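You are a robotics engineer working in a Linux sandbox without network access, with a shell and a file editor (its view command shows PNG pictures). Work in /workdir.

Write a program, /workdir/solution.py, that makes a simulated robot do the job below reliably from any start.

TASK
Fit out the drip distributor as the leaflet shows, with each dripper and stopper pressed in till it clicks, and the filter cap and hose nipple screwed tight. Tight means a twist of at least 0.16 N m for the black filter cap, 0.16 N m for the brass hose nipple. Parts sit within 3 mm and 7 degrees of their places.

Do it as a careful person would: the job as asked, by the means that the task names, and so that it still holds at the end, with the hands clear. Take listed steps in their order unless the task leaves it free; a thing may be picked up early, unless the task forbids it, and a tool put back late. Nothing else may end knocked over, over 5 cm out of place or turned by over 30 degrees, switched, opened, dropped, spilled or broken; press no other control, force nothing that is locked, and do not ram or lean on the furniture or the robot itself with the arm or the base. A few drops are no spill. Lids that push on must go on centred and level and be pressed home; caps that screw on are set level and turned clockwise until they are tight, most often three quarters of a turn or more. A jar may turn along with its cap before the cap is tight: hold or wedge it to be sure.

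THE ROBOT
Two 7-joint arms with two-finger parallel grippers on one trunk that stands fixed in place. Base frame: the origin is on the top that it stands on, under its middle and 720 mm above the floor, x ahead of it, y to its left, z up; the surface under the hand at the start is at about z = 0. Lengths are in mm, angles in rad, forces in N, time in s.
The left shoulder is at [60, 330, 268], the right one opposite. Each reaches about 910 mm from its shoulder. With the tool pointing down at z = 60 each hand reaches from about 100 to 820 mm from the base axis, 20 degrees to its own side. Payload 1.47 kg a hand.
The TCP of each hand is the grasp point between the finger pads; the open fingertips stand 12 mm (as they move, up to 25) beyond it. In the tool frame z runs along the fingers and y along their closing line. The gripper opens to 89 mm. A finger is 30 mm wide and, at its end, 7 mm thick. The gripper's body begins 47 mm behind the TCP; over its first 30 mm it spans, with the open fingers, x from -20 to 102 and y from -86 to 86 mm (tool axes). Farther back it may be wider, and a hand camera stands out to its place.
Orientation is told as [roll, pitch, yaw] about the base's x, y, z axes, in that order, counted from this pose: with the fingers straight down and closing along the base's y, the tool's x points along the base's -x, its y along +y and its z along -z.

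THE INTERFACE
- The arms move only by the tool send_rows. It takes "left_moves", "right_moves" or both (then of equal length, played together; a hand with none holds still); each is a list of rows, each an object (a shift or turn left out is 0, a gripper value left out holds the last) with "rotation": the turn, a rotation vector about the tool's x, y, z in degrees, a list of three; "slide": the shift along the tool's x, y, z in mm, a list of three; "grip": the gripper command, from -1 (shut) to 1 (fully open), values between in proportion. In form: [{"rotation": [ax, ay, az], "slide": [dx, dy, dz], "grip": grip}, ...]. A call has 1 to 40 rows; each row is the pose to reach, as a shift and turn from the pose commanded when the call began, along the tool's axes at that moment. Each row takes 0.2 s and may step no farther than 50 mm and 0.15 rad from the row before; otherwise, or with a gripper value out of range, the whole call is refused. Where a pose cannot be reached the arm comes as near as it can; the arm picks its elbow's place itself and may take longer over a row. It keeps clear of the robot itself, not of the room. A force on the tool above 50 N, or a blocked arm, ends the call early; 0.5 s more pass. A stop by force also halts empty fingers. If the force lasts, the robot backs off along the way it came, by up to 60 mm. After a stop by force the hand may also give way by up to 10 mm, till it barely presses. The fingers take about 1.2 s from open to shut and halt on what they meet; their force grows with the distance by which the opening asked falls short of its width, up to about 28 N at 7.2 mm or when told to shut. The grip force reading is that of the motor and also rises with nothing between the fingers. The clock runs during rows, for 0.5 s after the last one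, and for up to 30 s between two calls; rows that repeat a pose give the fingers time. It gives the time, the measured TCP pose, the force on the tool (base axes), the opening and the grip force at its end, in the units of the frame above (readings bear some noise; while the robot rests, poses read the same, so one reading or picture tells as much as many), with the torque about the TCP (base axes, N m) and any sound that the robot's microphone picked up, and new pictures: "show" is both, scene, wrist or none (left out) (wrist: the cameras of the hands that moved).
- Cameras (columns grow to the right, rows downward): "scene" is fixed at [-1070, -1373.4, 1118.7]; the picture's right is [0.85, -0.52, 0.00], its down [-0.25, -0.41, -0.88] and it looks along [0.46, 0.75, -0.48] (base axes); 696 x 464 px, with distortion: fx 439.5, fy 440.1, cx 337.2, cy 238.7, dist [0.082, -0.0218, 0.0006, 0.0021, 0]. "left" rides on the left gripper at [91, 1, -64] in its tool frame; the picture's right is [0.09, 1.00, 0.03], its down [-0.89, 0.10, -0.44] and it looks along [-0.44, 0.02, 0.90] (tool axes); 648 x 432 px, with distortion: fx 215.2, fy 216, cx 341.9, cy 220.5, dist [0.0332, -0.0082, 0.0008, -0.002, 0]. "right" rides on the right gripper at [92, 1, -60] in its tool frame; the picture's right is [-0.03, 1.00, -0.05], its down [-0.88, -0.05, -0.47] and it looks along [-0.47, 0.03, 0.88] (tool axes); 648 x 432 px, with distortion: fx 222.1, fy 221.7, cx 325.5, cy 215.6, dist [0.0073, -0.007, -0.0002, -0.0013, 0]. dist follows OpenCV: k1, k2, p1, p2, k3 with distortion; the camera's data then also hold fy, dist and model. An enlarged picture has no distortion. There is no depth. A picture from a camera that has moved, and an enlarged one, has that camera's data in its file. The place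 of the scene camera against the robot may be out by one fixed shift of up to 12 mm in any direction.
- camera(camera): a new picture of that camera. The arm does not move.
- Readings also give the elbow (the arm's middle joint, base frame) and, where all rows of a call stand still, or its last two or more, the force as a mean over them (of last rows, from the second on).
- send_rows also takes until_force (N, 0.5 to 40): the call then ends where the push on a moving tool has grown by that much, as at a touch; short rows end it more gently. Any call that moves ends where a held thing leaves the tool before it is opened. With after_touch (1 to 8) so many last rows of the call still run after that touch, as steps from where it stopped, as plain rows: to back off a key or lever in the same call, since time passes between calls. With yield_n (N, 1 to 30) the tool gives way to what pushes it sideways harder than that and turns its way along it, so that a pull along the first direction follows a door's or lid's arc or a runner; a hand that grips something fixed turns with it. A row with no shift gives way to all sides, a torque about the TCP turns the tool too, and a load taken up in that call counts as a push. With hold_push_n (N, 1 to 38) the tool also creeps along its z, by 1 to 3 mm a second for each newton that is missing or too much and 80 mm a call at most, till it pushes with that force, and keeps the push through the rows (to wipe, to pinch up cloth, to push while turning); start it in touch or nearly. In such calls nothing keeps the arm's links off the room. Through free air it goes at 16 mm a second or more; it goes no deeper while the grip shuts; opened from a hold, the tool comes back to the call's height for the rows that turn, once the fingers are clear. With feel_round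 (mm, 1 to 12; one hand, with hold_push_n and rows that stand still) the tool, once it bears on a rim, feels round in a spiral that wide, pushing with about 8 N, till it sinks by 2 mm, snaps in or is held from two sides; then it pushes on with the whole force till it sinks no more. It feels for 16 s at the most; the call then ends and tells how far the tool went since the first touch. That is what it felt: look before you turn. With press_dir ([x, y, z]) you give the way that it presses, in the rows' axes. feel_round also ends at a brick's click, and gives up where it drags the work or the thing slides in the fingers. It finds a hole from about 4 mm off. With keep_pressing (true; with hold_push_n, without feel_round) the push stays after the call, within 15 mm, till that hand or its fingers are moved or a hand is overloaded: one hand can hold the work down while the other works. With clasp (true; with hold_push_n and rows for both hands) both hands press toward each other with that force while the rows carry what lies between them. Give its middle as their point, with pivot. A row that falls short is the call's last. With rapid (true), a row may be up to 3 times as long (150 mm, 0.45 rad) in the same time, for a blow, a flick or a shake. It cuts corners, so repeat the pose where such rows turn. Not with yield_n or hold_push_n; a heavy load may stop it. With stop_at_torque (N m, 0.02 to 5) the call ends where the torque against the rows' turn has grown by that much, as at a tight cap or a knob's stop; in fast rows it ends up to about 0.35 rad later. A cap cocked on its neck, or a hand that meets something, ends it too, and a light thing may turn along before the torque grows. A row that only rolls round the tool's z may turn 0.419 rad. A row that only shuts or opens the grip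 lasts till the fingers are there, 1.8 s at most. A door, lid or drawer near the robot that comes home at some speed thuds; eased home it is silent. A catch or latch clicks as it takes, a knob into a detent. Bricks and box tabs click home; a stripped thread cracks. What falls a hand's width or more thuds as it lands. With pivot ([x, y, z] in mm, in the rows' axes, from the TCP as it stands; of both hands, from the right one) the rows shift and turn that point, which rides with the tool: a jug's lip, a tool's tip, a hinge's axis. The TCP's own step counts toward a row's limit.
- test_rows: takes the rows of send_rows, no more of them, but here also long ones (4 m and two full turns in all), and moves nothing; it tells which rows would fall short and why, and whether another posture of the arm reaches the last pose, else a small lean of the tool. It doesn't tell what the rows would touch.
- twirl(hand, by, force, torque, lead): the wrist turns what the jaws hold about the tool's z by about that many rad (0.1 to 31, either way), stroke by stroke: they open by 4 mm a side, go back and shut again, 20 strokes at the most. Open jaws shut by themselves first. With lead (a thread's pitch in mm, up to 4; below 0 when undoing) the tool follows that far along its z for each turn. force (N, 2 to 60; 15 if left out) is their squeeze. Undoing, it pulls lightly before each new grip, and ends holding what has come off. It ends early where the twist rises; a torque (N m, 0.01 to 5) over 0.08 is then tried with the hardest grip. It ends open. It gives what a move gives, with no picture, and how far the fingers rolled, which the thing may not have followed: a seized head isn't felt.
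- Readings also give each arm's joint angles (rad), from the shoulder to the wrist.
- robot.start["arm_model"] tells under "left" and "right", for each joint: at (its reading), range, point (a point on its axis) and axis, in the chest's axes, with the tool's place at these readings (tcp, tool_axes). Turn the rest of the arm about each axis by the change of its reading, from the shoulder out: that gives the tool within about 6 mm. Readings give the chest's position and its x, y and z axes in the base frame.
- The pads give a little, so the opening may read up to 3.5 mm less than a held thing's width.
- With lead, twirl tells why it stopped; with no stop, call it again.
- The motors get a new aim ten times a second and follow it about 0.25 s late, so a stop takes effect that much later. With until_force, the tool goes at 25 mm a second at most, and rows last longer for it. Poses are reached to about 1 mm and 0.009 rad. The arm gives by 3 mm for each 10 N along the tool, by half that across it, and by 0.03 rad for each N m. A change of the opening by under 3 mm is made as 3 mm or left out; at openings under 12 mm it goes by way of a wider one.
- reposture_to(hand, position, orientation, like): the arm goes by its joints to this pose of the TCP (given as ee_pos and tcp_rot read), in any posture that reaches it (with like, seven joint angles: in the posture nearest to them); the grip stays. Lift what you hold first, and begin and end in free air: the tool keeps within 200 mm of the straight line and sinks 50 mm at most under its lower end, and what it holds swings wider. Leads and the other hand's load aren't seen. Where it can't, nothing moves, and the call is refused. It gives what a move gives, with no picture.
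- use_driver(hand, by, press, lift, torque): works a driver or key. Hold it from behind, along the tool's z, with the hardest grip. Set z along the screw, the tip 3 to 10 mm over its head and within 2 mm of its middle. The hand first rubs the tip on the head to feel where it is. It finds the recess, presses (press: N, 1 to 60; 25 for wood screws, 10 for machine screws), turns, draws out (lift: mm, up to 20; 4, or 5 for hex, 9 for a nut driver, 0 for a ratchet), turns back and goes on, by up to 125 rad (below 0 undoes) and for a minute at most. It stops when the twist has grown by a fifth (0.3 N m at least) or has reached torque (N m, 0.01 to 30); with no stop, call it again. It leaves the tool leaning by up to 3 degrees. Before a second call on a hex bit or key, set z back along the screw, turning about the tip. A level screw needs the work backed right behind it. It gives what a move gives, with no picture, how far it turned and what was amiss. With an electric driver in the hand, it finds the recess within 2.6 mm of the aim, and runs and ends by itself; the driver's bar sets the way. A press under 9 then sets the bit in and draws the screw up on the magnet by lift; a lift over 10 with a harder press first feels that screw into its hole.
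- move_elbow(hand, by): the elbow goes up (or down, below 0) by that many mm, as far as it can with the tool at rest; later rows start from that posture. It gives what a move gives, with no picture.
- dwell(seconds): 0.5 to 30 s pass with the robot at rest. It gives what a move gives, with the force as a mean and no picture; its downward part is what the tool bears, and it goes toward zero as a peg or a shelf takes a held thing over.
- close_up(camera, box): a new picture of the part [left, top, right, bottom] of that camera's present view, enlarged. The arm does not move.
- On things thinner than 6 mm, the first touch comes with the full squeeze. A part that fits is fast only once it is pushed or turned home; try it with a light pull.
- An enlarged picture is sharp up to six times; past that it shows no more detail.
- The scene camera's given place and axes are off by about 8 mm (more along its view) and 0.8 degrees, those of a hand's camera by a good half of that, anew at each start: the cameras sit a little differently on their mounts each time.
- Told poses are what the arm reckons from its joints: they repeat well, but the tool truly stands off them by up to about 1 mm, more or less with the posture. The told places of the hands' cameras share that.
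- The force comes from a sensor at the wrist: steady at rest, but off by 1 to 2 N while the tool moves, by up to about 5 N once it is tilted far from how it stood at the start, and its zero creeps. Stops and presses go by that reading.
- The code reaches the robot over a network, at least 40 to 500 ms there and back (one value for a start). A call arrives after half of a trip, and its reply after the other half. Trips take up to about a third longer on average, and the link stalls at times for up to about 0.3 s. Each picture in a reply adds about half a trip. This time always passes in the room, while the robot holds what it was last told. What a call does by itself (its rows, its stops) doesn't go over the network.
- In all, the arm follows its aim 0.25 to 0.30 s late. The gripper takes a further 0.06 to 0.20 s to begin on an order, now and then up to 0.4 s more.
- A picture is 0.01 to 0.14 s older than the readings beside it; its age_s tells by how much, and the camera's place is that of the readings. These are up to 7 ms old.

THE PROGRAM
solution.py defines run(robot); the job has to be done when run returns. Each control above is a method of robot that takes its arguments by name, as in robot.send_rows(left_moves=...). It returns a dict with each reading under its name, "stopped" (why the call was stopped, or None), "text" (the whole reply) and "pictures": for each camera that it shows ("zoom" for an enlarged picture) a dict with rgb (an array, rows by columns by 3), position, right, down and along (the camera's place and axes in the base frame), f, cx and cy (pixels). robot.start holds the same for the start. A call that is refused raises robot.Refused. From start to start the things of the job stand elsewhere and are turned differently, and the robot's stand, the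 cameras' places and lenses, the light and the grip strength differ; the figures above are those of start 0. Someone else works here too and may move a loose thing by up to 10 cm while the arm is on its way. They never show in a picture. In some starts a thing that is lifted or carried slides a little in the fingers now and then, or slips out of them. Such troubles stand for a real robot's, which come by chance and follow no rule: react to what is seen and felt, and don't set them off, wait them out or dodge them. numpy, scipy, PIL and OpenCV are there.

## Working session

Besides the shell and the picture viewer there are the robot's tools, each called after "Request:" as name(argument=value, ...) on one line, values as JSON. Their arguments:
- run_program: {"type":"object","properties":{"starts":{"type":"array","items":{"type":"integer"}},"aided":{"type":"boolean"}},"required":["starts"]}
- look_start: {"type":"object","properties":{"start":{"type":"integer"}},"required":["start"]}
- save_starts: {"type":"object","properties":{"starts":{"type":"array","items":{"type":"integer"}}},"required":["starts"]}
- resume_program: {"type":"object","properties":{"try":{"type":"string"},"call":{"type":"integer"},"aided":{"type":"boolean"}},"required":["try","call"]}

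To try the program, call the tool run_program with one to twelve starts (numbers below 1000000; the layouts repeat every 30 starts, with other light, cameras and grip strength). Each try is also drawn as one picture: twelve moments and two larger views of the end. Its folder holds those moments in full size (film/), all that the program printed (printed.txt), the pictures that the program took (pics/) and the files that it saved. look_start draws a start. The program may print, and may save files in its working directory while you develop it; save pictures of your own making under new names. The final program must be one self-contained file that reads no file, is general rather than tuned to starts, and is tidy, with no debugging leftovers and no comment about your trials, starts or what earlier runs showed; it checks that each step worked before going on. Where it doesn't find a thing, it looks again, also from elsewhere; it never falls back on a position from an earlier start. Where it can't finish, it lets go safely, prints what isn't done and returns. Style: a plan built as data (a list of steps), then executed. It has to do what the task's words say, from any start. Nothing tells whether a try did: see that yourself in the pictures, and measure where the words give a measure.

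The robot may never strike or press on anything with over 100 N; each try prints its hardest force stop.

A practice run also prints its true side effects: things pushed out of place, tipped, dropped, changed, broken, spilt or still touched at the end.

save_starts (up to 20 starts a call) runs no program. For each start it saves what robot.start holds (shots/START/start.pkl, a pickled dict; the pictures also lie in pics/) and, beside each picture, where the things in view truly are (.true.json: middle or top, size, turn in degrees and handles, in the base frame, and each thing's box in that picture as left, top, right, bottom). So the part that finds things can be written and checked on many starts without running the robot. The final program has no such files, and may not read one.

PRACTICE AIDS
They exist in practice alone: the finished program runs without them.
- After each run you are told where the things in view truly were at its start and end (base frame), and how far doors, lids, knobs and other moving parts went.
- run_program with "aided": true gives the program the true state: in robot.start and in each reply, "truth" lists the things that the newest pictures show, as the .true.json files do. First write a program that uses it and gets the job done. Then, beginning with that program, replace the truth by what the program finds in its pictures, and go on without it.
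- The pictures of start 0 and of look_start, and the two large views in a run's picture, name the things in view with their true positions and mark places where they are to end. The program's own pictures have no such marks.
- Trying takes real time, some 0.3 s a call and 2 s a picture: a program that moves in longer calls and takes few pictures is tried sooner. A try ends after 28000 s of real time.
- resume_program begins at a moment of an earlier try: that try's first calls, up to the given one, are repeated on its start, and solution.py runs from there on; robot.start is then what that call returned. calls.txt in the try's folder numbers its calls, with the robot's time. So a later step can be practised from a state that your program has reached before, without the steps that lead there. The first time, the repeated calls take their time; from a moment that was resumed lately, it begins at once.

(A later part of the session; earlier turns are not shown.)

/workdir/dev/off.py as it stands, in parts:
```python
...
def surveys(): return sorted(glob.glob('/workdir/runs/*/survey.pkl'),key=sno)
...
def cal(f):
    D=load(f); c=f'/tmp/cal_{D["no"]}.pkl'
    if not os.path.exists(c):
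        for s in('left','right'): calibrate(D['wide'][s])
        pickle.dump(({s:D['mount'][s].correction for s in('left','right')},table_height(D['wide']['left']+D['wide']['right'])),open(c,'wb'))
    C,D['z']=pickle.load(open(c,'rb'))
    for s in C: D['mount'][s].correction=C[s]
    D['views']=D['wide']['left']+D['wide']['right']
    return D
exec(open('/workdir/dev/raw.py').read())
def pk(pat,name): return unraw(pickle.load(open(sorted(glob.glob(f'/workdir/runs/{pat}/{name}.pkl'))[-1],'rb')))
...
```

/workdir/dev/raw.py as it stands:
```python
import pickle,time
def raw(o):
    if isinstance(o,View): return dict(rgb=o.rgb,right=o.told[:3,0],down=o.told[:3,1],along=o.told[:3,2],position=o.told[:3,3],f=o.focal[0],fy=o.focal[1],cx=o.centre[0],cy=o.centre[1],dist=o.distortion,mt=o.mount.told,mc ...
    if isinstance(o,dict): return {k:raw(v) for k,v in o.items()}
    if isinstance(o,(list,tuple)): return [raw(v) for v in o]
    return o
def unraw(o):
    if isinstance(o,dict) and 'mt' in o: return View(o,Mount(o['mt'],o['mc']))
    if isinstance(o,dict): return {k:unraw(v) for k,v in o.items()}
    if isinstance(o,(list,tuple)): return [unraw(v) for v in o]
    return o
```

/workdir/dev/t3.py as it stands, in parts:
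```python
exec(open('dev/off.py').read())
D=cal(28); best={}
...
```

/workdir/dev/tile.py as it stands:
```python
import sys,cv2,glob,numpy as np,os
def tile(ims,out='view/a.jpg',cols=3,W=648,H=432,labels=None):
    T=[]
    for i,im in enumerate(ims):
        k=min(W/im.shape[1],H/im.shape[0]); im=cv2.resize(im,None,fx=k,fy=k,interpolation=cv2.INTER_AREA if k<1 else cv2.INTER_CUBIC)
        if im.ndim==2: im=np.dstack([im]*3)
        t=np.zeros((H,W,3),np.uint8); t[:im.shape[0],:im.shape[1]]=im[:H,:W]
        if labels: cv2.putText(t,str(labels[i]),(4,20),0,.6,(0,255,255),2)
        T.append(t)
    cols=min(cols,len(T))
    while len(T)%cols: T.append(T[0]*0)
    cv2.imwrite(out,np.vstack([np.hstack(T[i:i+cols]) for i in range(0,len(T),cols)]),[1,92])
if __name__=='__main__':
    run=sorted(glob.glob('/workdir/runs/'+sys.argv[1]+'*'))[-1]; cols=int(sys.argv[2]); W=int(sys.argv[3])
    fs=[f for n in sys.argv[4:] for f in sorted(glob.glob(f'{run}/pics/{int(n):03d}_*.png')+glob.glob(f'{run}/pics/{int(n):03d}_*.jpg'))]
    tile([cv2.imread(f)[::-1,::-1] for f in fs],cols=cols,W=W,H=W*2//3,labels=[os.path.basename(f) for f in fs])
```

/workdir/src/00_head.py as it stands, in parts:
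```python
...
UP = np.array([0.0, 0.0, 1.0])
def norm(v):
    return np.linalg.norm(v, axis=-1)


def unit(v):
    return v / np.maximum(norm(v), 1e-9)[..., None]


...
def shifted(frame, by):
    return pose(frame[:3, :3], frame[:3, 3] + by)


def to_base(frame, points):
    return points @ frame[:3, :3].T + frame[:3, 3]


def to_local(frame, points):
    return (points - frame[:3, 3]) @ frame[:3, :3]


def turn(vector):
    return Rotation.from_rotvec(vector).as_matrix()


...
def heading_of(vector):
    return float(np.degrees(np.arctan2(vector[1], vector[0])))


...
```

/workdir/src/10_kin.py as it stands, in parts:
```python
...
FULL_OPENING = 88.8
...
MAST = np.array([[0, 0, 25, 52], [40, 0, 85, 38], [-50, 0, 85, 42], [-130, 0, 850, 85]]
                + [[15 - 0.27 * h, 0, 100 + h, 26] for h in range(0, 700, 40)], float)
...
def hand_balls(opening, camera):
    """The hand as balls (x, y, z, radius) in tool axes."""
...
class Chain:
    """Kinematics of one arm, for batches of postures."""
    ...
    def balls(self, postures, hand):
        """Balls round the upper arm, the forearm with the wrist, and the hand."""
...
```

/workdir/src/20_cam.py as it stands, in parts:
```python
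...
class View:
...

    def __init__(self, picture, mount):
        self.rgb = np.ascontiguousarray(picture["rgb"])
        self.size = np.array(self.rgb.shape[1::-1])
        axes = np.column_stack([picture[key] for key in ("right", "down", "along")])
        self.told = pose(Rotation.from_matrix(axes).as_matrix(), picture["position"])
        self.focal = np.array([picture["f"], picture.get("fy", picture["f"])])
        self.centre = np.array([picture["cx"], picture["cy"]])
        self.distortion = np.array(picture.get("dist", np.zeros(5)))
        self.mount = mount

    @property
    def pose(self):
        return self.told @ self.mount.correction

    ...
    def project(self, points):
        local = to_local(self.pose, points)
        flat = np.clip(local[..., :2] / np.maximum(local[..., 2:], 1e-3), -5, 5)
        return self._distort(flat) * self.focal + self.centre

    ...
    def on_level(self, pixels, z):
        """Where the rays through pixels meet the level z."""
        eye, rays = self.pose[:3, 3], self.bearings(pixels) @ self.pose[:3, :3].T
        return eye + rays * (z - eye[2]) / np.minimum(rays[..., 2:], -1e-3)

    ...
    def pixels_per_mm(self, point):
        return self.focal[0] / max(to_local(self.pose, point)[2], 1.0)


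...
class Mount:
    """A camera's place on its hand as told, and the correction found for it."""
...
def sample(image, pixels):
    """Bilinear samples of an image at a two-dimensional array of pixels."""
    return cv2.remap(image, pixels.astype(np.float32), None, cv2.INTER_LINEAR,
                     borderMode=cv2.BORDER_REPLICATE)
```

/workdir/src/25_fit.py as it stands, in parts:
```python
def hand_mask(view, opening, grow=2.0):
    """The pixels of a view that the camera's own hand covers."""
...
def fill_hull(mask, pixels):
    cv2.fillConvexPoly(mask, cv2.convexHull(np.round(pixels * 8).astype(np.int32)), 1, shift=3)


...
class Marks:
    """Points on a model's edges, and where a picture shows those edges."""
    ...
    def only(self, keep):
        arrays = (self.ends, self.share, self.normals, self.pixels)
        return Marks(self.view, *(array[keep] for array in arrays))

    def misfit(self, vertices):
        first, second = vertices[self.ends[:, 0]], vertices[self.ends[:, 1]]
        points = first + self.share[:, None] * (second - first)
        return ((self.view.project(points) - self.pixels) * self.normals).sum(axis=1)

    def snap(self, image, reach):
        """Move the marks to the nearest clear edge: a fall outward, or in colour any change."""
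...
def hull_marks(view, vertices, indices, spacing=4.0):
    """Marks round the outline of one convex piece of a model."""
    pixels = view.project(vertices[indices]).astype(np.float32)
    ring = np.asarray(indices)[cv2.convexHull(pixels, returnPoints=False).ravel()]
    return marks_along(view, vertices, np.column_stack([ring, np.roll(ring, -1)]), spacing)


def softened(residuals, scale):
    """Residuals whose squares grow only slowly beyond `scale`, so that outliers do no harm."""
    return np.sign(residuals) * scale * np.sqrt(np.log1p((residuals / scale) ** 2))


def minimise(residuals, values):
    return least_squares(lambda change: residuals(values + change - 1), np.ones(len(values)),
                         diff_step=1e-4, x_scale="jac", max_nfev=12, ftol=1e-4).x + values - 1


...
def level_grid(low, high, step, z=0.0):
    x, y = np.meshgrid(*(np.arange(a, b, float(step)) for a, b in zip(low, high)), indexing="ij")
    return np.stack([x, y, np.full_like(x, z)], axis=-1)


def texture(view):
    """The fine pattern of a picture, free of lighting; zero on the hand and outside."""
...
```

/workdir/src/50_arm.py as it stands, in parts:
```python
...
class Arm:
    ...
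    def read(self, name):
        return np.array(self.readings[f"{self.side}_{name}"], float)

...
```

View /workdir/view/a.jpg

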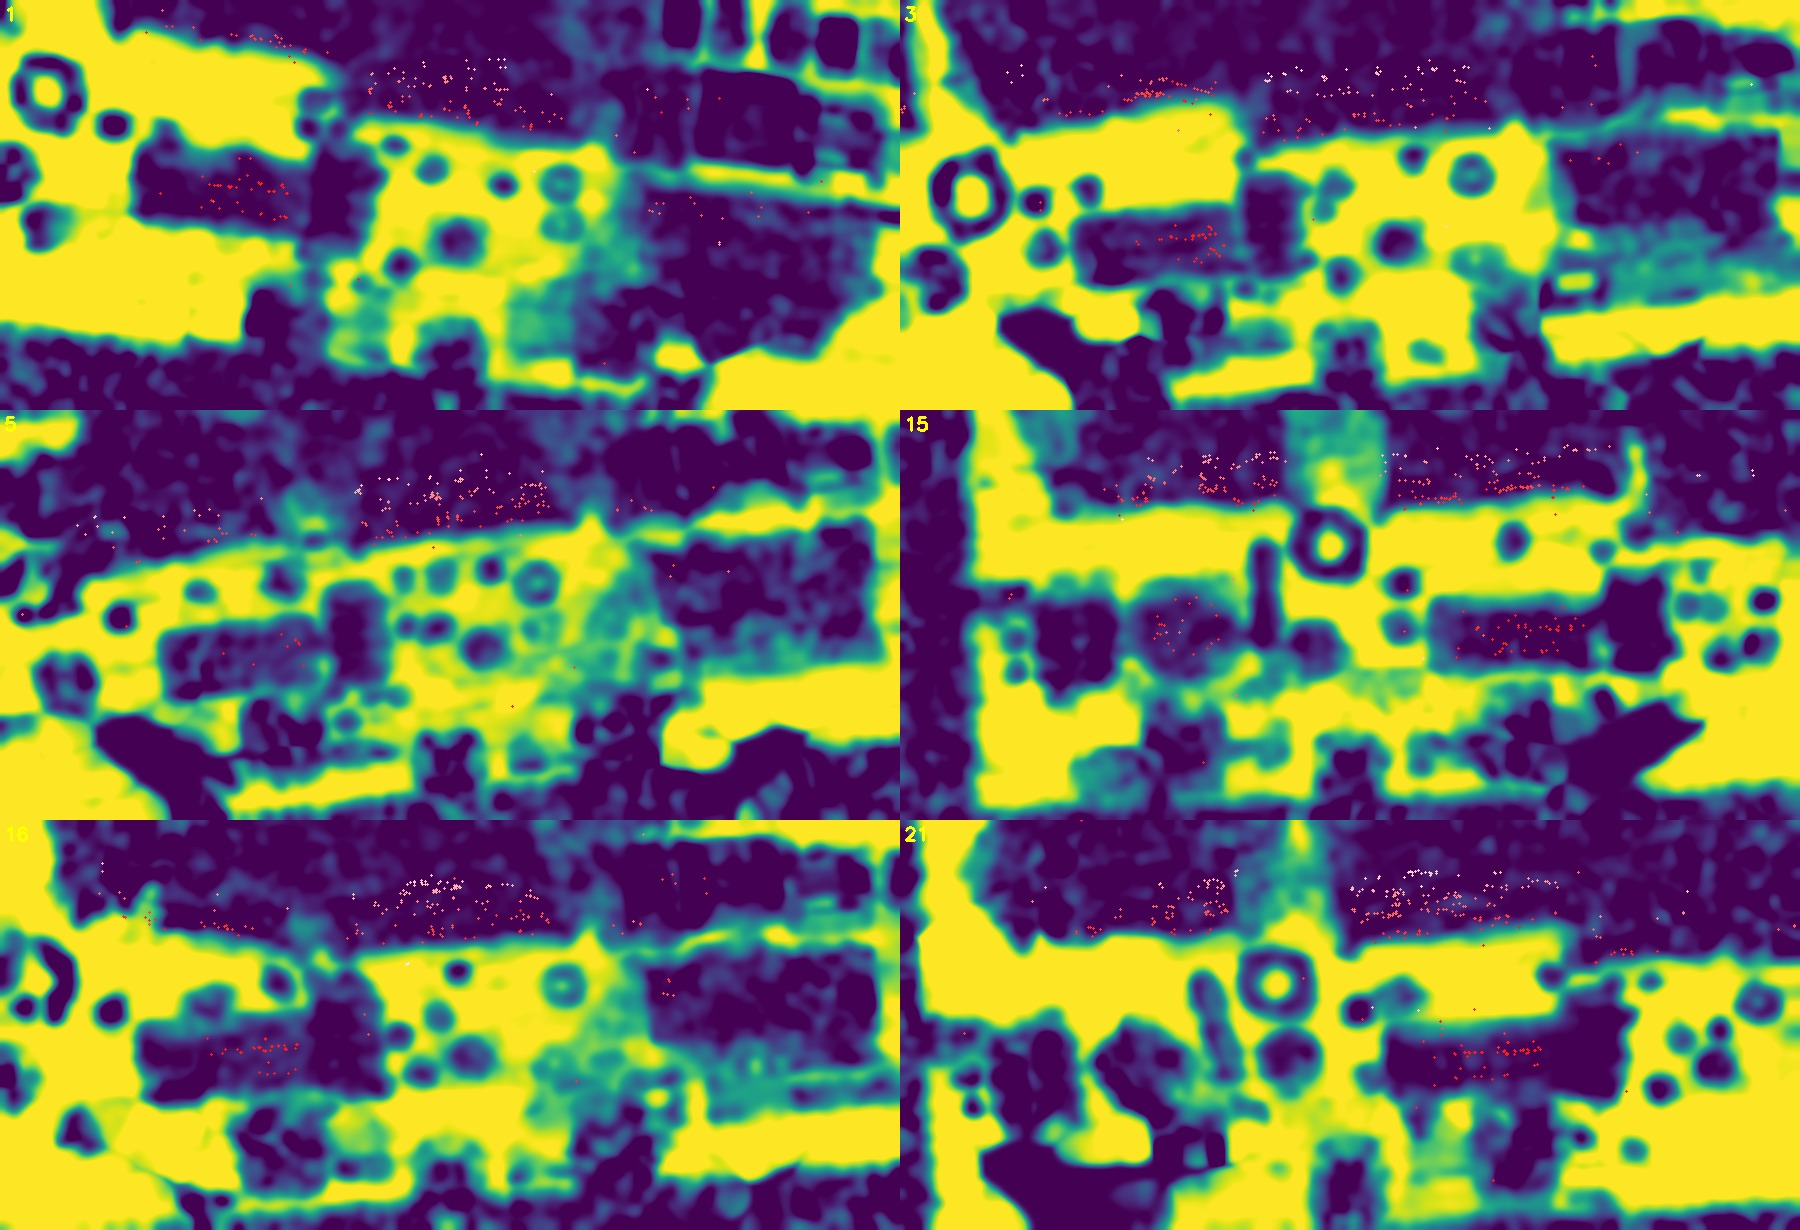

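```bash
cd /workdir && cat > src/30_map.py <<'E'
# ---------------------------------------------------------------- what stands on the table

MAP_LOW, MAP_HIGH, MAP_STEP = np.array([-160.0, -1100.0]), np.array([800.0, 1100.0]), 2.0
TALLEST = 295.0


def unhidden(view):
    """The pixels of a view that the robot itself does not cover."""
    mask = hand_mask(view, view.opening, grow=5.0).astype(np.uint8)
    around = unit(np.array([d for d in itertools.product((-1.0, 0, 1), repeat=3) if any(d)]))
    for *centre, radius in view.robot:
        if to_local(view.pose, np.array(centre))[2] > radius + 25:
            fill_hull(mask, view.project(centre + (radius + 4) * around))
    return np.pad(mask[2:-2, 2:-2] == 0, 2)


def blurred(image, sigma):
    return cv2.GaussianBlur(image.astype(np.float32), (0, 0), sigma)


def morphed(image, operation, size):
    disc = cv2.getStructuringElement(cv2.MORPH_ELLIPSE, (size, size))
    return cv2.morphologyEx(image.astype(np.float32), operation, disc)


def bare_table(views, table):
    """For each view two maps: where it shows bare table, and where it shows something else."""
    grid = level_grid(MAP_LOW, MAP_HIGH, MAP_STEP, table)
    seen, patterns, colours = [], [], []
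    for view in views:
        pixels, eye = view.project(grid), view.pose[:3, 3]
        seen.append((sample(unhidden(view).astype(np.float32), pixels) > 0.9)
                    & (norm(grid[..., :2] - eye[:2]) < 1.25 * (eye[2] - table)))
        patterns.append(sample(texture(view), pixels) * seen[-1])
        colours.append(sample(np.log(blurred(view.rgb, 0.6) + 10), pixels))
    spread = [np.sqrt(blurred(pattern ** 2, 3.5) + 0.01) for pattern in patterns]
    best = np.zeros(np.shape(seen), np.float32)
    for a, b in itertools.combinations(range(len(views)), 2):
        if 100 < norm(views[a].pose[:3, 3] - views[b].pose[:3, 3]) < 800:
            alike = blurred(patterns[a] * patterns[b], 3.5) / (spread[a] * spread[b])
            best[[a, b]] = np.maximum(best[[a, b]], alike)
    compared = np.sum(seen, axis=0) > 1
    for alike, visible, colour in zip(best, seen, colours):
        sure = morphed((alike > 0.72) & visible, cv2.MORPH_OPEN, 7)
        weight = blurred(sure, 6)
        odd = colour - blurred(colour * sure[..., None], 6) / (weight[..., None] + 1e-6)
        light = odd.mean(axis=2)
        usual = (norm(odd - light[..., None]) < 0.06) & (light < 0.13) & (light > -0.35)
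        bare = morphed(usual & visible & (weight > 0.04), cv2.MORPH_CLOSE, 3)
        bare = morphed(bare, cv2.MORPH_OPEN, 5)
        yield bare, (1 - bare) * visible * compared


def carve_heights(views, table):
    """A map of how high things may stand: space before bare table is free."""
    maps = [(view.pose[:3, 3], cv2.merge([m.astype(np.uint8) for m in pair]))
            for view, pair in zip(views, bare_table(views, table))]
    heights = np.zeros(maps[0][1].shape[:2], np.float32)
    for height in np.arange(5, TALLEST + 1, 5):
        votes = 0
        for eye, both in maps:
            gain = (eye[2] - table) / (eye[2] - table - height)
            row, column = (eye[:2] - MAP_LOW) / MAP_STEP * (1 - gain)
            votes += cv2.warpAffine(both, np.array([[gain, 0, column], [0, gain, row]]),
                                    heights.shape[::-1], flags=cv2.WARP_INVERSE_MAP)
        heights[(votes[..., 0] <= votes[..., 1] // 6) & (votes[..., 1] >= 2)] = height
    return morphed(heights, cv2.MORPH_OPEN, 3)


E
python3 - <<'E'
s=open('/workdir/src/20_cam.py').read()
s=s.replace("def __init__(self, picture, mount):","def __init__(self, picture, mount, opening=FULL_OPENING, robot=()):").replace("        self.mount = mount\n","        self.mount, self.opening, self.robot = mount, opening, robot\n")
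open('/workdir/src/20_cam.py','w').write(s)
s=open('/workdir/dev/raw.py').read()
s=s.replace("mc=o.mount.correction)","mc=o.mount.correction,op=o.opening,rb=np.array(o.robot))").replace("Mount(o['mt'],o['mc']))","Mount(o['mt'],o['mc']),o.get('op',88.8),o.get('rb',()))")
open('/workdir/dev/raw.py','w').write(s)
s=open('/workdir/dev/off.py').read()
s=s.replace("    D['views']=","""    ch=[Chain(D['start'],s) for s in('left','right')]
    for s in C:
        for v,q in zip(D['wide'][s],D['post'][s]):
            b=[c.balls(np.array(p),hand_balls(88.8,[91,0,-62])) for c,p in zip(ch,q)]
            v.robot=np.vstack([MAST,ch[0].column,ch[1].column]+[x[0] for y in b for x in y[:2]]+[b[s=='left'][2][0]])
    D['views']=""")
open('/workdir/dev/off.py','w').write(s)
E
cat > dev/t4.py <<'E'
exec(open('dev/off.py').read())
ims=[]
for n in map(int,sys.argv[1:]):
    D=cal(n); V=D['views']; t0=time.time()
    H=carve_heights(V,D['z'])
    im=cv2.applyColorMap((np.sqrt(H/300)*255).astype('uint8'),cv2.COLORMAP_TURBO)[::-1,::-1].copy()
    for t in D['truth']:
        x,y,z=t['centre']; i,j=((np.array([x,y])-MAP_LOW)/2).astype(int)
        if 5<i<475 and 5<j<1095 and 'dripper' not in t['name'] and 'bee' not in t['name']: cv2.putText(im,f"{H[i-3:i+4,j-3:j+4].max():.0f}/{2*(z-D['z']):.0f}",(1100-j+8,480-i),0,.4,(255,255,255))
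    ims.append(im[40:,80:-80]); print(round(time.time()-t0,1))
tile(ims,cols=2,W=940,H=440,labels=sys.argv[1:])
E
python3 dev/t4.py 1 3 5 15 16 21
```

```text
1.8
1.7
1.8
1.7
1.7
1.8
```

View /workdir/view/a.jpg

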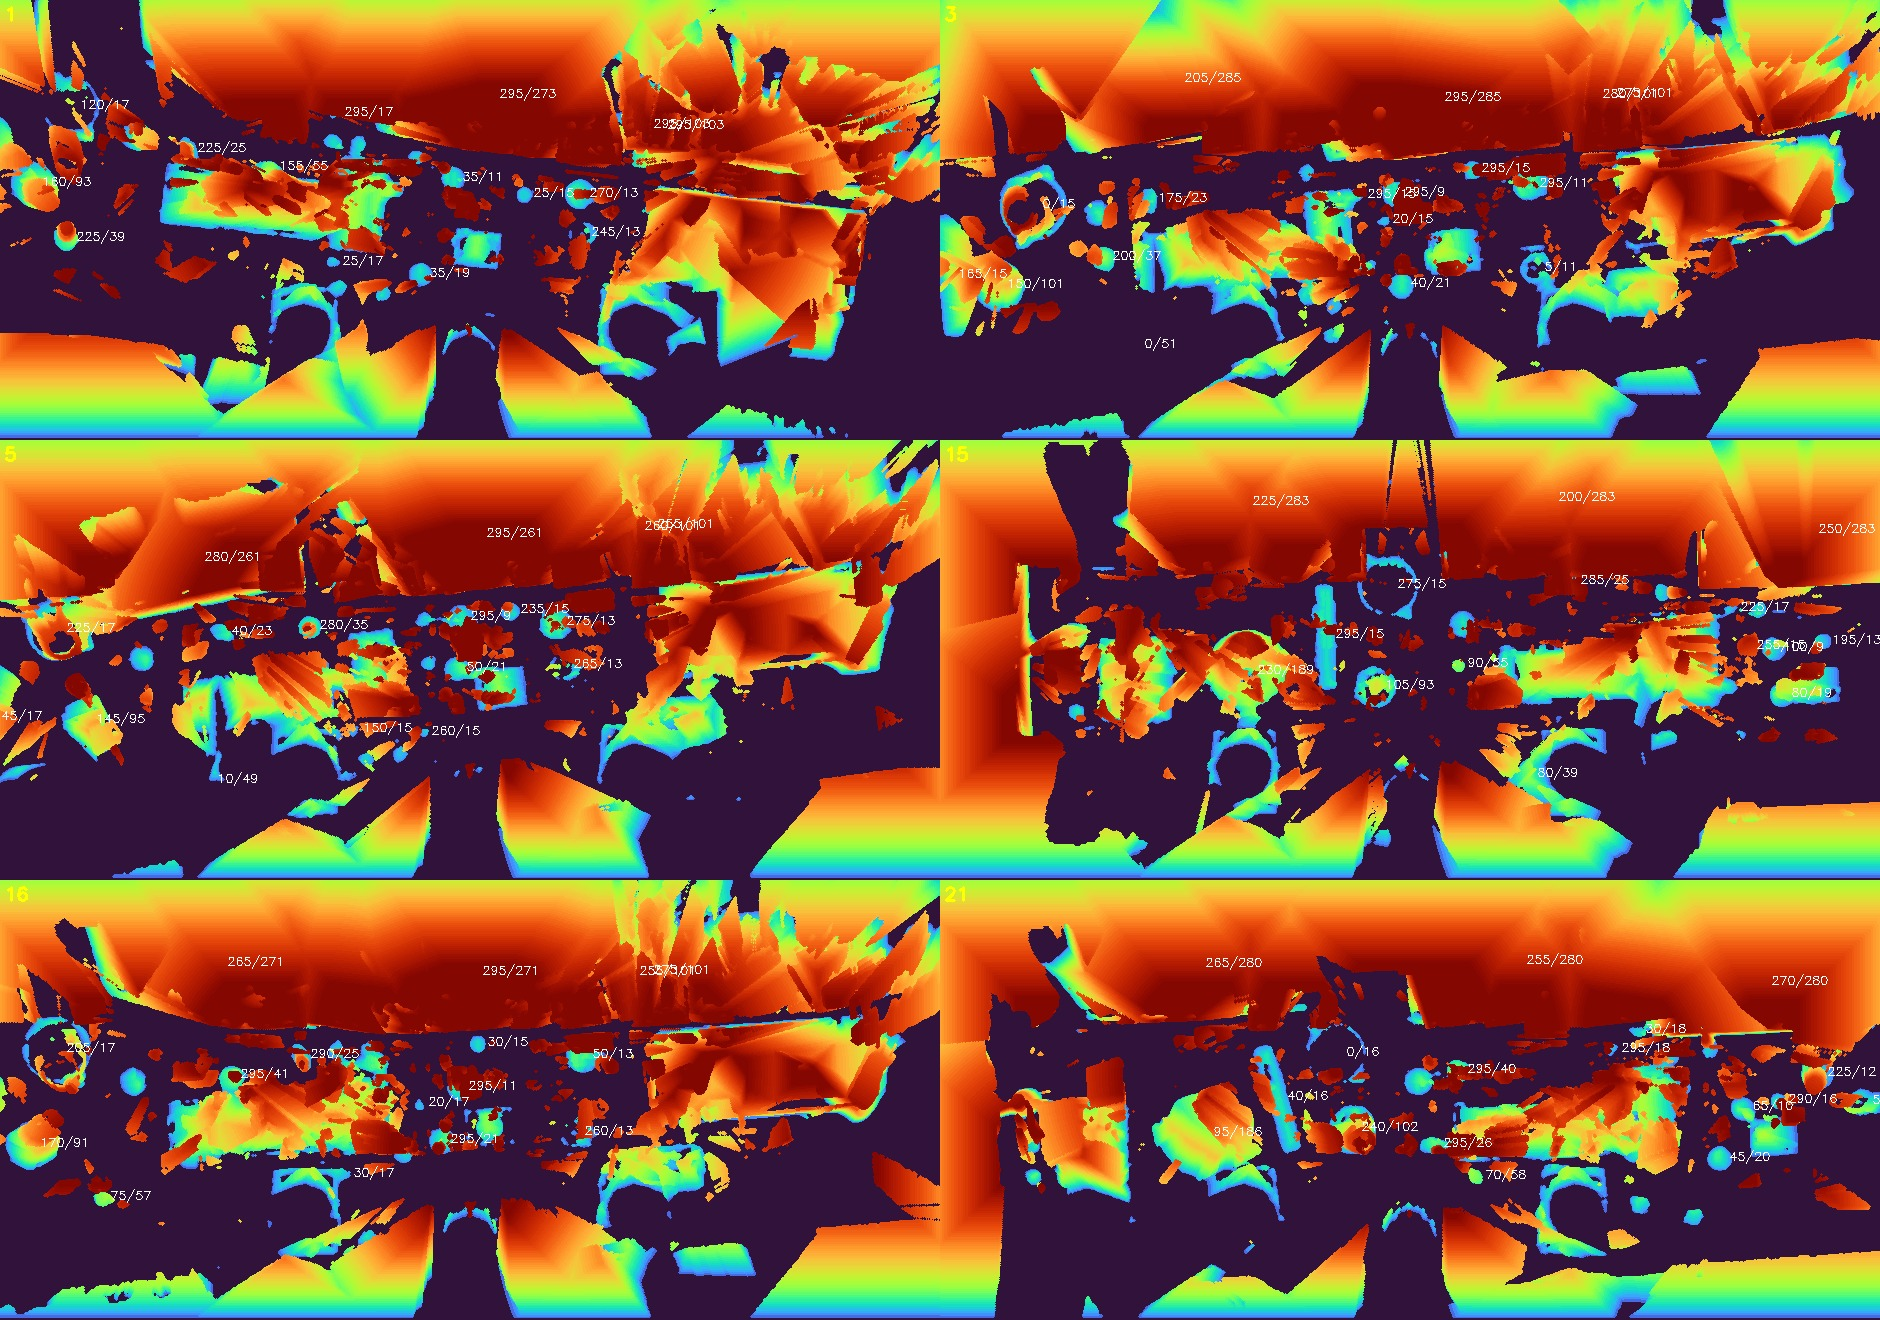

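```bash
cd /workdir && python3 - <<'E'
s=open('src/30_map.py').read()
i=s.index("    heights = np.zeros(maps")
s=s[:i]+'''    heights = np.zeros(maps[0][1].shape[:2], np.float32)
    for height in np.arange(5, TALLEST + 1, 5):
        votes = 0
        for eye, both in maps:
            gain = (eye[2] - table) / (eye[2] - table - height)
            row, column = (eye[:2] - MAP_LOW) / MAP_STEP * (1 - gain)
            votes += cv2.warpAffine(both, np.array([[gain, 0, column], [0, gain, row]]),
                                    heights.shape[::-1], flags=cv2.WARP_INVERSE_MAP)
        borne = heights >= height - 10 if height > 10 else votes[..., 1] >= 2
        heights[borne & (votes[..., 0] <= votes[..., 1] // 4)] = height
    heights = morphed(heights, cv2.MORPH_OPEN, 3)
    for row, x in enumerate(np.arange(MAP_LOW[0], MAP_HIGH[0], MAP_STEP)):
        if x < LEAFLETS_FROM:
            ceiling = np.minimum(heights[row] + 10, max(3.0 * x - 150, 30.0) * (x > -40))
        else:
            ceiling = ndimage.maximum_filter1d(ceiling, 3 if row % 2 else 1) + 1.8 * MAP_STEP
            ceiling = np.minimum(ceiling, heights[row] + 10)
        heights[row] = np.minimum(heights[row], ceiling)
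    return heights


'''
s=s.replace("TALLEST = 295.0\n","TALLEST = 295.0\nLEAFLETS_FROM = 370.0  # beyond this x, what is tall is a leaflet that leans away from the robot\n")
open('src/30_map.py','w').write(s)
E
python3 dev/t4.py 1 3 5 15 16 21
```

```text
1.8
1.7
1.7
1.7
1.7
1.7
```

View /workdir/view/a.jpg

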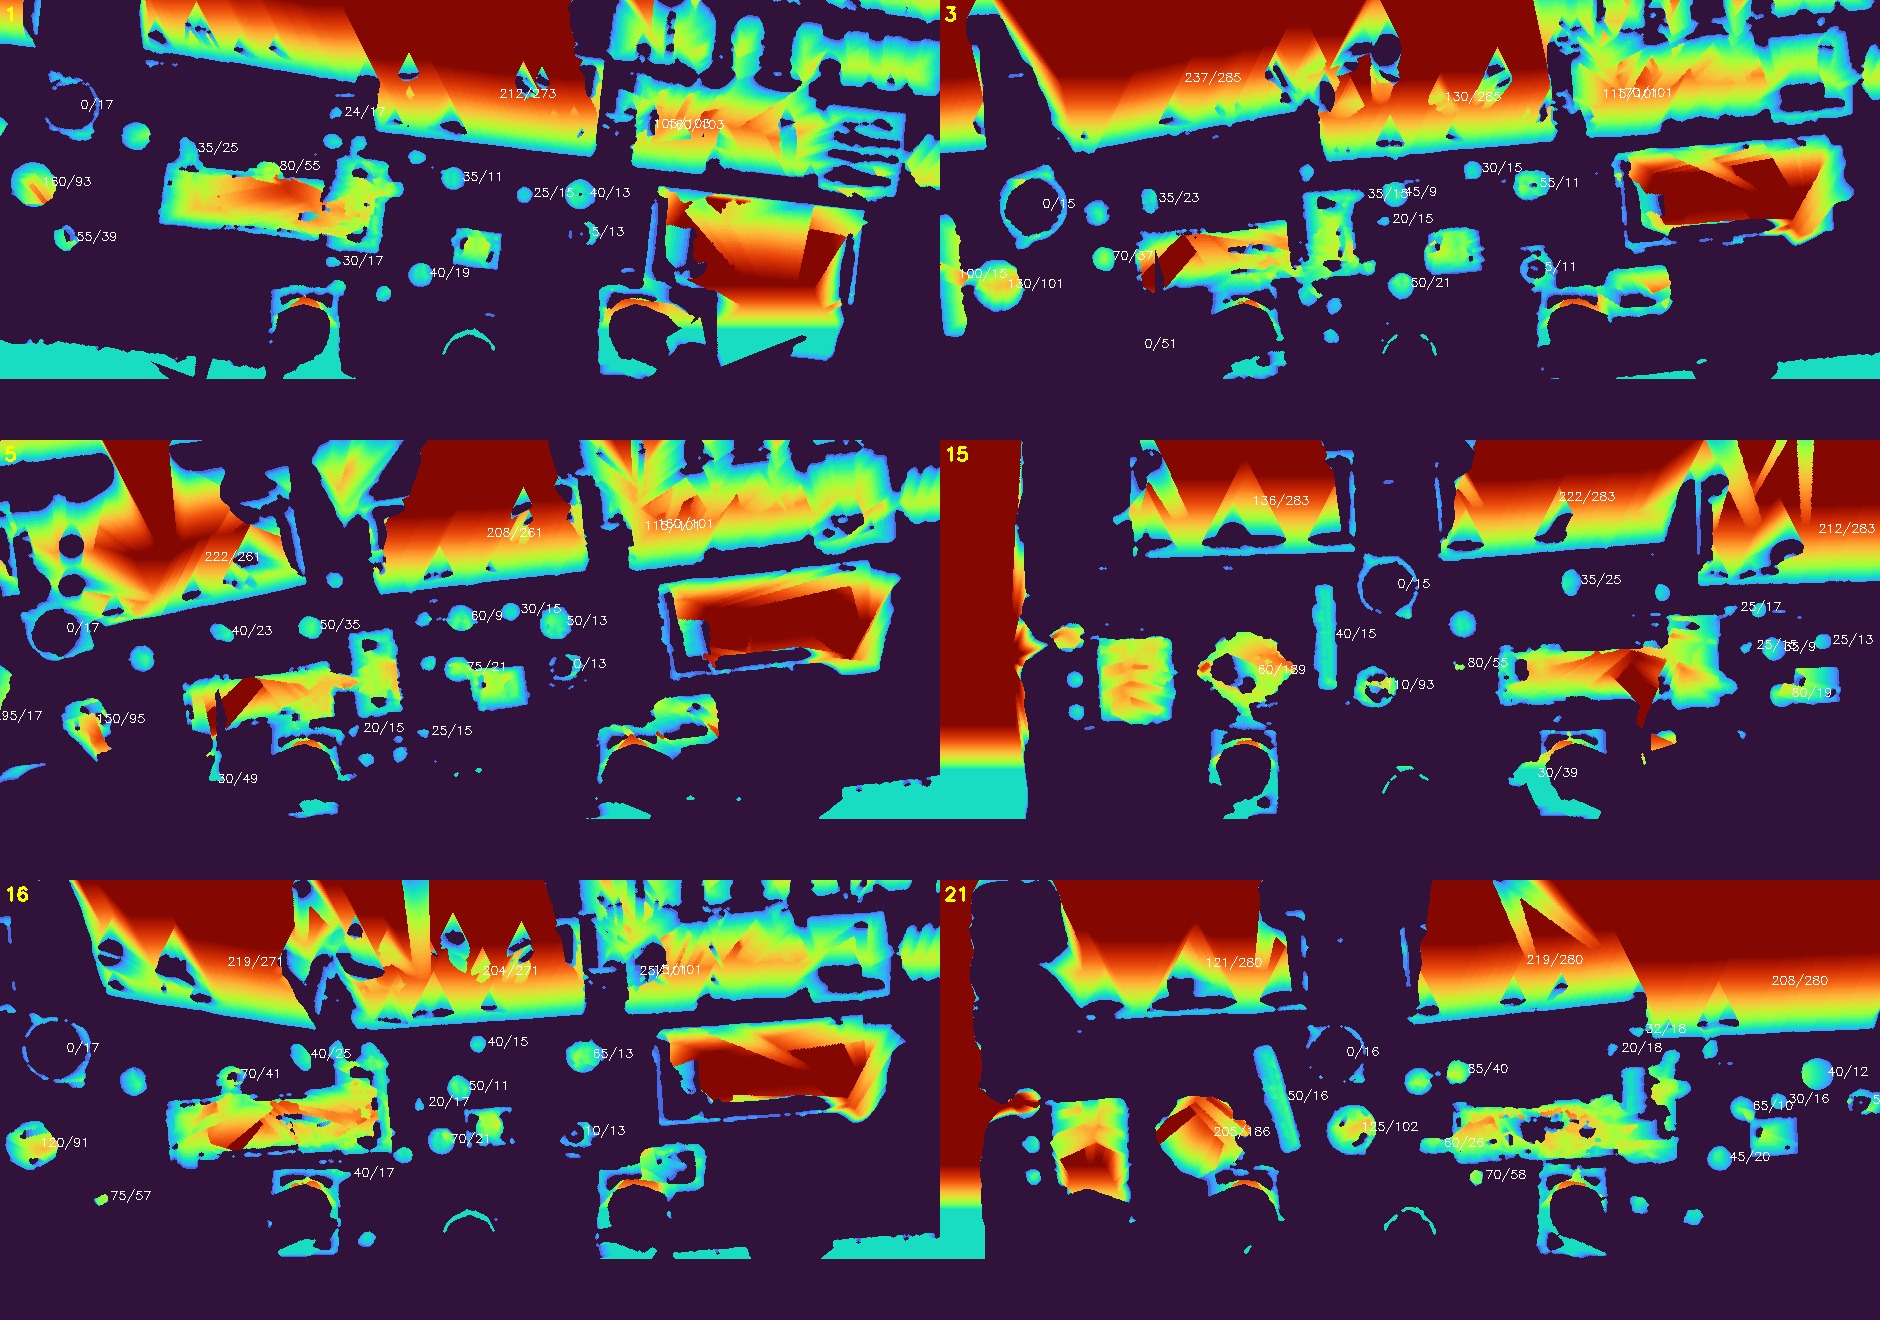

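```bash
cd /workdir && python3 - <<'E'
s=open('src/30_map.py').read()
s=s.replace('''        sure = morphed((alike > 0.72) & visible, cv2.MORPH_OPEN, 7)
''','''        patches = ndimage.label(morphed((alike > 0.72) & visible, cv2.MORPH_OPEN, 7))[0]
        sure = (patches > 0) & (np.bincount(patches.ravel()) > 900)[patches]
''')
s=s.replace('''            alike = blurred(patterns[a] * patterns[b], 3.5) / (spread[a] * spread[b])
''','''            alike = blurred(patterns[a] * patterns[b], 3.5) / (spread[a] * spread[b])
            alike = np.minimum(alike, cv2.blur(alike, (25, 25)) + 0.25)
''')
s=s.replace("    heights = morphed(heights, cv2.MORPH_OPEN, 3)\n","    heights = morphed(morphed(heights, cv2.MORPH_OPEN, 3), cv2.MORPH_CLOSE, 5)\n")
for f in ('blurred','morphed'):
    i=s.index('def '+f); j=s.index('\n\n\n',i)+3; body=s[i:j]; s=s[:i]+s[j:]
    open('src/20_cam.py','a').write(body)
open('src/30_map.py','w').write(s)
E
cat > src/27_shape.py <<'E'
# ---------------------------------------------------------------- shapes and their places

def lathe(*rings, sides=32, at=(0.0, 0.0)):
    """The corners of a convex turned piece, from rings of (height, radius)."""
    angles = np.arange(sides) * 2 * np.pi / sides
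    return np.array([[at[0] + r * np.cos(a), at[1] + r * np.sin(a), z]
                     for z, r in rings for a in angles])


def slab(xs, ys, top):
    return np.array([[x, y, top] for x in xs for y in ys], float)


@dataclass(frozen=True)
class Body:
    """Convex pieces at a place and a size; `match` tells how well pictures bear that out."""
    pieces: tuple
    frame: np.ndarray
    scale: float
    match: float = 0.0

    def point(self, local):
        return to_base(self.frame, np.asarray(local, float) * self.scale)

    @property
    def axis(self):
        return self.frame[:3, 2]

    @property
    def vertices(self):
        return self.point(np.vstack(self.pieces))

    @property
    def middle(self):
        return self.point(self.pieces[0].mean(axis=0))

    def changed(self, values):
        """Shifted (mm), turned about its middle (degrees) and grown (percent) by seven values."""
        spin, gain = turn(np.radians(values[3:6])), 1 + values[6] / 100
        origin = self.middle + values[:3] + gain * spin @ (self.frame[:3, 3] - self.middle)
        return replace(self, frame=pose(spin @ self.frame[:3, :3], origin), scale=self.scale * gain)

    def moved_to(self, middle):
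        return replace(self, frame=shifted(self.frame, middle - self.middle))

    def outline(self, view, hidden=None):
        """Marks round the silhouette, without those on hidden pixels."""
        vertices, found = self.vertices, []
        groups = np.split(np.arange(len(vertices)), np.cumsum([len(p) for p in self.pieces])[:-1])
        covered = np.zeros(view.rgb.shape[:2], np.uint8) if hidden is None else hidden.astype(np.uint8)
        for group in groups:
            fill_hull(covered, view.project(vertices[group]))
            marks = hull_marks(view, vertices, group, 3.0)
            found.append((marks.ends, marks.share, marks.normals, marks.pixels))
        marks = Marks(view, *map(np.concatenate, zip(*found)))
        column, row = np.round(marks.pixels + 2.5 * marks.normals).astype(int).T
        return marks.only(covered[row, column] == 0)


def slopes(image, sigma, faint):
    """Which way an image falls at each pixel; only faint slopes are shorter than 1."""
    rise = np.dstack(np.gradient(blurred(image, sigma))[::-1]) * sigma
    return -rise / (norm(rise)[..., None] + faint)


def search(view, image, guesses, reach, grain):
    """The guesses, each shifted level to where the image falls outward all round it; best first."""
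    density = view.pixels_per_mm(guesses[0].middle)
    shrink = min(1.0, 1.2 / (grain * density))
    small = cv2.resize(image, None, fx=shrink, fy=shrink, interpolation=cv2.INTER_AREA)
    reach = int(reach * density * shrink) + 1
    falls = np.pad(slopes(small, 1.2, 0.025), ((reach, reach + 2), (reach, reach + 2), (0, 0)))
    found = []
    for guess in guesses:
        marks = guess.outline(view)
        if len(marks.pixels) < 12:
            continue
        spots = np.round((marks.pixels + 0.5) * shrink - 0.5).astype(int)
        (left, top), (right, bottom) = spots.min(axis=0), spots.max(axis=0) + 1
        stencil = np.zeros((bottom - top, right - left, 2), np.float32)
        np.add.at(stencil, (spots[:, 1] - top, spots[:, 0] - left), marks.normals / len(spots))
        window = falls[top:bottom + 2 * reach, left:right + 2 * reach]
        _, score, _, shift = cv2.minMaxLoc(cv2.matchTemplate(window, stencil, cv2.TM_CCORR))
        middle = view.on_level(view.project(guess.middle) + shift - reach, guess.middle[2])
        found.append(replace(guess.moved_to(middle), match=score))
    return sorted(found, key=lambda body: -body.match)


def refine(guess, sights, freedom, reaches=(2.0, 1.0, 0.5)):
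    """Fit a body to sights of (view, image, hidden pixels), within a freedom for each value."""
    freedom = np.array(freedom, float)
    spread = np.diag(freedom)[freedom > 0]

    def residuals(values):
        vertices = guess.changed(values @ spread).vertices
        return np.concatenate([values] + [
            marks.strength * softened(marks.misfit(vertices) / density, reach / 4)
            * 60 / np.sqrt(len(marks.pixels)) for marks, density in edges])

    values, body = np.zeros(len(spread)), guess
    for reach in reaches:
        edges = []
        for view, image, hidden in sights:
            marks, density = body.outline(view, hidden), view.pixels_per_mm(body.middle)
            if len(marks.pixels) < 10:
                return replace(guess, match=0.0)
            edges.append((marks.snap(image, max(3, round(reach * density))), density))
        values = minimise(residuals, values)
        body = guess.changed(values @ spread)
    return replace(body, match=min(np.mean(
        (np.abs(marks.misfit(body.vertices)) < 0.5 + 0.2 * density) & (marks.strength > 0.25))
        for marks, density in edges))


def shades(view):
    """Logarithms of the colours, relative to the picture's usual colour."""
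    logs = np.log(blurred(view.rgb, 0.8) + 12)
    return logs - np.median(logs[::4, ::4].reshape(-1, 3), axis=0)


def darkness(view):
    return -shades(view).mean(axis=2)


# ---------------------------------------------------------------- the distributor and the rack

@dataclass(frozen=True)
class Seat:
    """An upright tube on the distributor, in its axes: x away from the robot, y to the filter."""
    x: float
    y: float
    top: float
    bore: float
    wall: float

    def rim(self, radius):
        return lathe((self.top, radius), at=(self.x, self.y))


SEATS = {f"{row} port {number}": Seat(x, 115.0 - 46 * number, 51.5, 4.0, 7.8)
         for row, x in (("back", 23.0), ("front", -23.0)) for number in (1, 2, 3, 4)}
SEATS["well"] = Seat(14.8, 132.3, 61.0, 12.6, 17.0)
SEATS["inlet"] = Seat(-31.4, 165.3, 47.0, 8.15, 13.0)
BORES = tuple(seat.rim(seat.bore) for seat in SEATS.values())
HOUSING = (slab((-50.5, 41), (-92, 96), 40), slab((-50.5, 41), (96, 184), 28),
           slab((-64, 55), (-107, 201), 12.5), lathe((49, 21), at=(14.8, 132.3)),
           *(seat.rim(seat.wall) for seat in SEATS.values()))
RACK_HOLES = tuple(lathe((17, 4.9), at=(x, y)) for x in (-66, -22, 22, 66) for y in (-23, 23))
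RACK = (slab((-87.7, 87.7), (-44.5, 44.5), 17),)


def overlay(views, images, level):
    """The images laid on a level of the map: at each place their median, 0 where unseen."""
    grid, layers = level_grid(MAP_LOW, MAP_HIGH, MAP_STEP, level), []
    for view, image in zip(views, images):
        layer = sample(np.where(unhidden(view), image, np.nan), view.project(grid))
        layer[norm(grid[..., :2] - view.pose[:2, 3]) > view.pose[2, 3] - level] = np.nan
        layers.append(layer)
    layers = np.sort(layers, axis=0)
    count = np.isfinite(layers).sum(axis=0, keepdims=True)
    middle = [np.take_along_axis(layers, index, 0)[0] for index in (count // 2, (count - 1) // 2)]
    return np.nan_to_num(np.mean(middle, axis=0))


def spot_distributor(views, table):
    """The distributor's rough place: a long dark grey block with light all round it."""
    colours = [shades(view) for view in views]
    grey = [np.clip(-c.max(axis=2) - np.ptp(c, axis=2) / 2, 0, 0.3) for c in colours]
    dark, best = overlay(views, grey, table + 32), (-np.inf, None)
    grid, near = level_grid(MAP_LOW, MAP_HIGH, MAP_STEP, table), level_grid((-180,) * 2, (181,) * 2, 2)
    on_table = (np.abs(grid[..., 0] - 290) < 190) & (np.abs(grid[..., 1]) < 680)
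    for yaw in range(-32, 33, 4):
        spin = turn(UP * np.radians(yaw))
        outside = (np.abs(near @ spin)[..., :2] - [46, 138]).max(axis=2)
        inner, outer = outside < -4, (outside > 8) & (outside < 26)
        score = cv2.filter2D(dark, -1, inner / inner.sum() - outer / outer.sum()) * on_table
        if score.max() > best[0]:
            middle = grid.reshape(-1, 3)[score.argmax()]
            best = score.max(), pose(spin, middle - spin @ [-5, 46, 0])
    return Body(BORES, best[1], 1.0)


def fit_holes(guess, views, reach, yaws, growths):
    """The exact place of a level thing with dark holes, from a rough one."""
    for _ in range(2):
        guesses = [guess.changed(np.array([0, 0, growth / 100 * guess.pieces[0][0, 2], 0, 0, yaw, growth]))
                   for yaw in yaws for growth in growths]
        guess = (search(views[0], darkness(views[0]), guesses, reach, 1.3) or [guess])[0]
        reach, yaws, growths = 5, (-1, -0.5, 0, 0.5, 1), (-1, 0, 1)
    return refine(guess, [(view, darkness(view), ~unhidden(view)) for view in views],
                  (5, 5, 3, 0, 0, 2, 2), (3.0, 1.5, 0.7))


E
cat > dev/t5.py <<'E'
exec(open('dev/off.py').read())
for f in surveys():
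    D=cal(f); t=time.time()
    for m in D['mount'].values(): m.correction=np.eye(4)
    b=spot_distributor(D['views'][:3]+D['views'][6:9],-5); print(D['no'],b.frame[:2,3],round(heading_of(b.frame[:3,0])),round(time.time()-t,1),end=' | ')
    if D['no'] in(8,16,28):
        E=pk(f"012*t{D['no']}",'dist'); Z=E['zoom']; b=replace(b,frame=shifted(b.frame,UP*(E['z']+5))); t=time.time()
        b=fit_holes(b,[Z[0][1]]+([Z[1][1]] if D['no']==28 else []),30,range(-6,7,2),range(-12,13,3))
        print('\nfit',b.frame[:3,3],heading_of(b.frame[:3,0]),b.scale,b.match,time.time()-t)
        r=fit_holes(Body(RACK_HOLES,pose(b.frame[:3,:3],b.point([15,-190,0])),b.scale),[Z[0][4]]+([Z[1][4]] if D['no']==28 else []),60,range(-14,15,2),(0,))
        print('rack',r.frame[:3,3],heading_of(r.frame[:3,0]),r.scale,r.match,time.time()-t)
        if D['no']==28:
          for n,s in SEATS.items():
            V=[Z[i][2 if s.y>30 else 3] if abs(s.y)>30 else Z[i][1] for i in(0,1)]
            h=refine(replace(b,pieces=(s.rim(s.bore),)),[(v,darkness(v),None) for v in V],(5,5,5,0,0,0,20)); print(n,to_local(b.frame,h.middle)/b.scale,round(s.bore*h.scale/b.scale,2),round(h.match,2))
E
python3 dev/t5.py
```

```text
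0 [ 469. -586.] 0 0.7 | 1 [ 441. -144.] 0 0.7 | 3 [492.45 342.04] 12 0.7 | 5 [419.49 447.16] 16 0.7 | 7 [210.01 131.73] 28 0.7 | 8 [ 269.28 -221.99] 24 0.7 | 
fit [ 260.13 -238.05   -7.76] 26.301624552096477 1.1374857351260537 0.24157303370786518 0.29516077041625977
rack [ 347.35 -415.81   -8.51] 31.72878692720281 1.121080972868865 0.35384615384615387 0.4154531955718994
9 [ 270.13 -241.6 ] -16 0.7 | 15 [318.55 587.75] -8 0.7 | 16 [305. 386.] 0 0.7 | 
fit [303.79 369.64  -8.38] 8.474028035969539 1.0402982903432476 0.211340206185567 0.2763400077819824
rack [336.01 190.99  -5.6 ] 4.344500926738417 1.099399432738326 0.3561643835616438 0.3879563808441162
21 [ 483. -420.] 0 0.7 | 28 [159. 330.] 0 0.7 | 
fit [159.   330.    -2.23] 0.0 1.0 0.0 0.10631990432739258
rack [174.   140.    -2.23] 0.0 1.0 0.0 0.15772747993469238
back port 1 [23.  69.  51.5] 4.0 0.0
back port 2 [23.  23.  51.5] 4.0 0.0
back port 3 [ 23.  -23.   51.5] 4.0 0.0
back port 4 [ 23.  -69.   51.5] 4.0 0.0
front port 1 [-23.   69.   51.5] 4.0 0.0
front port 2 [-23.   23.   51.5] 4.0 0.0
front port 3 [-23.  -23.   51.5] 4.0 0.0
front port 4 [-23.  -69.   51.5] 4.0 0.0
well [ 14.8 132.3  61. ] 12.6 0.0
inlet [-31.4 165.3  47. ] 8.15 0.0
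```

```bash
cd /workdir && cat > dev/t4.py <<'E'
exec(open('dev/off.py').read())
ims=[]
for n in (0,3,15,28):
    D=cal(n); V=D['views'][:3]+D['views'][6:9]
    im=np.dstack([overlay(V,[shades(v)[...,c] for v in V],27) for c in(2,1,0)])
    ims.append(np.clip(128+im*128,0,255).astype('uint8')[::-1,::-1][60:-60,200:-200])
tile(ims,cols=2,W=700,H=360)
E
python3 dev/t4.py
```

```text
(no output)
```

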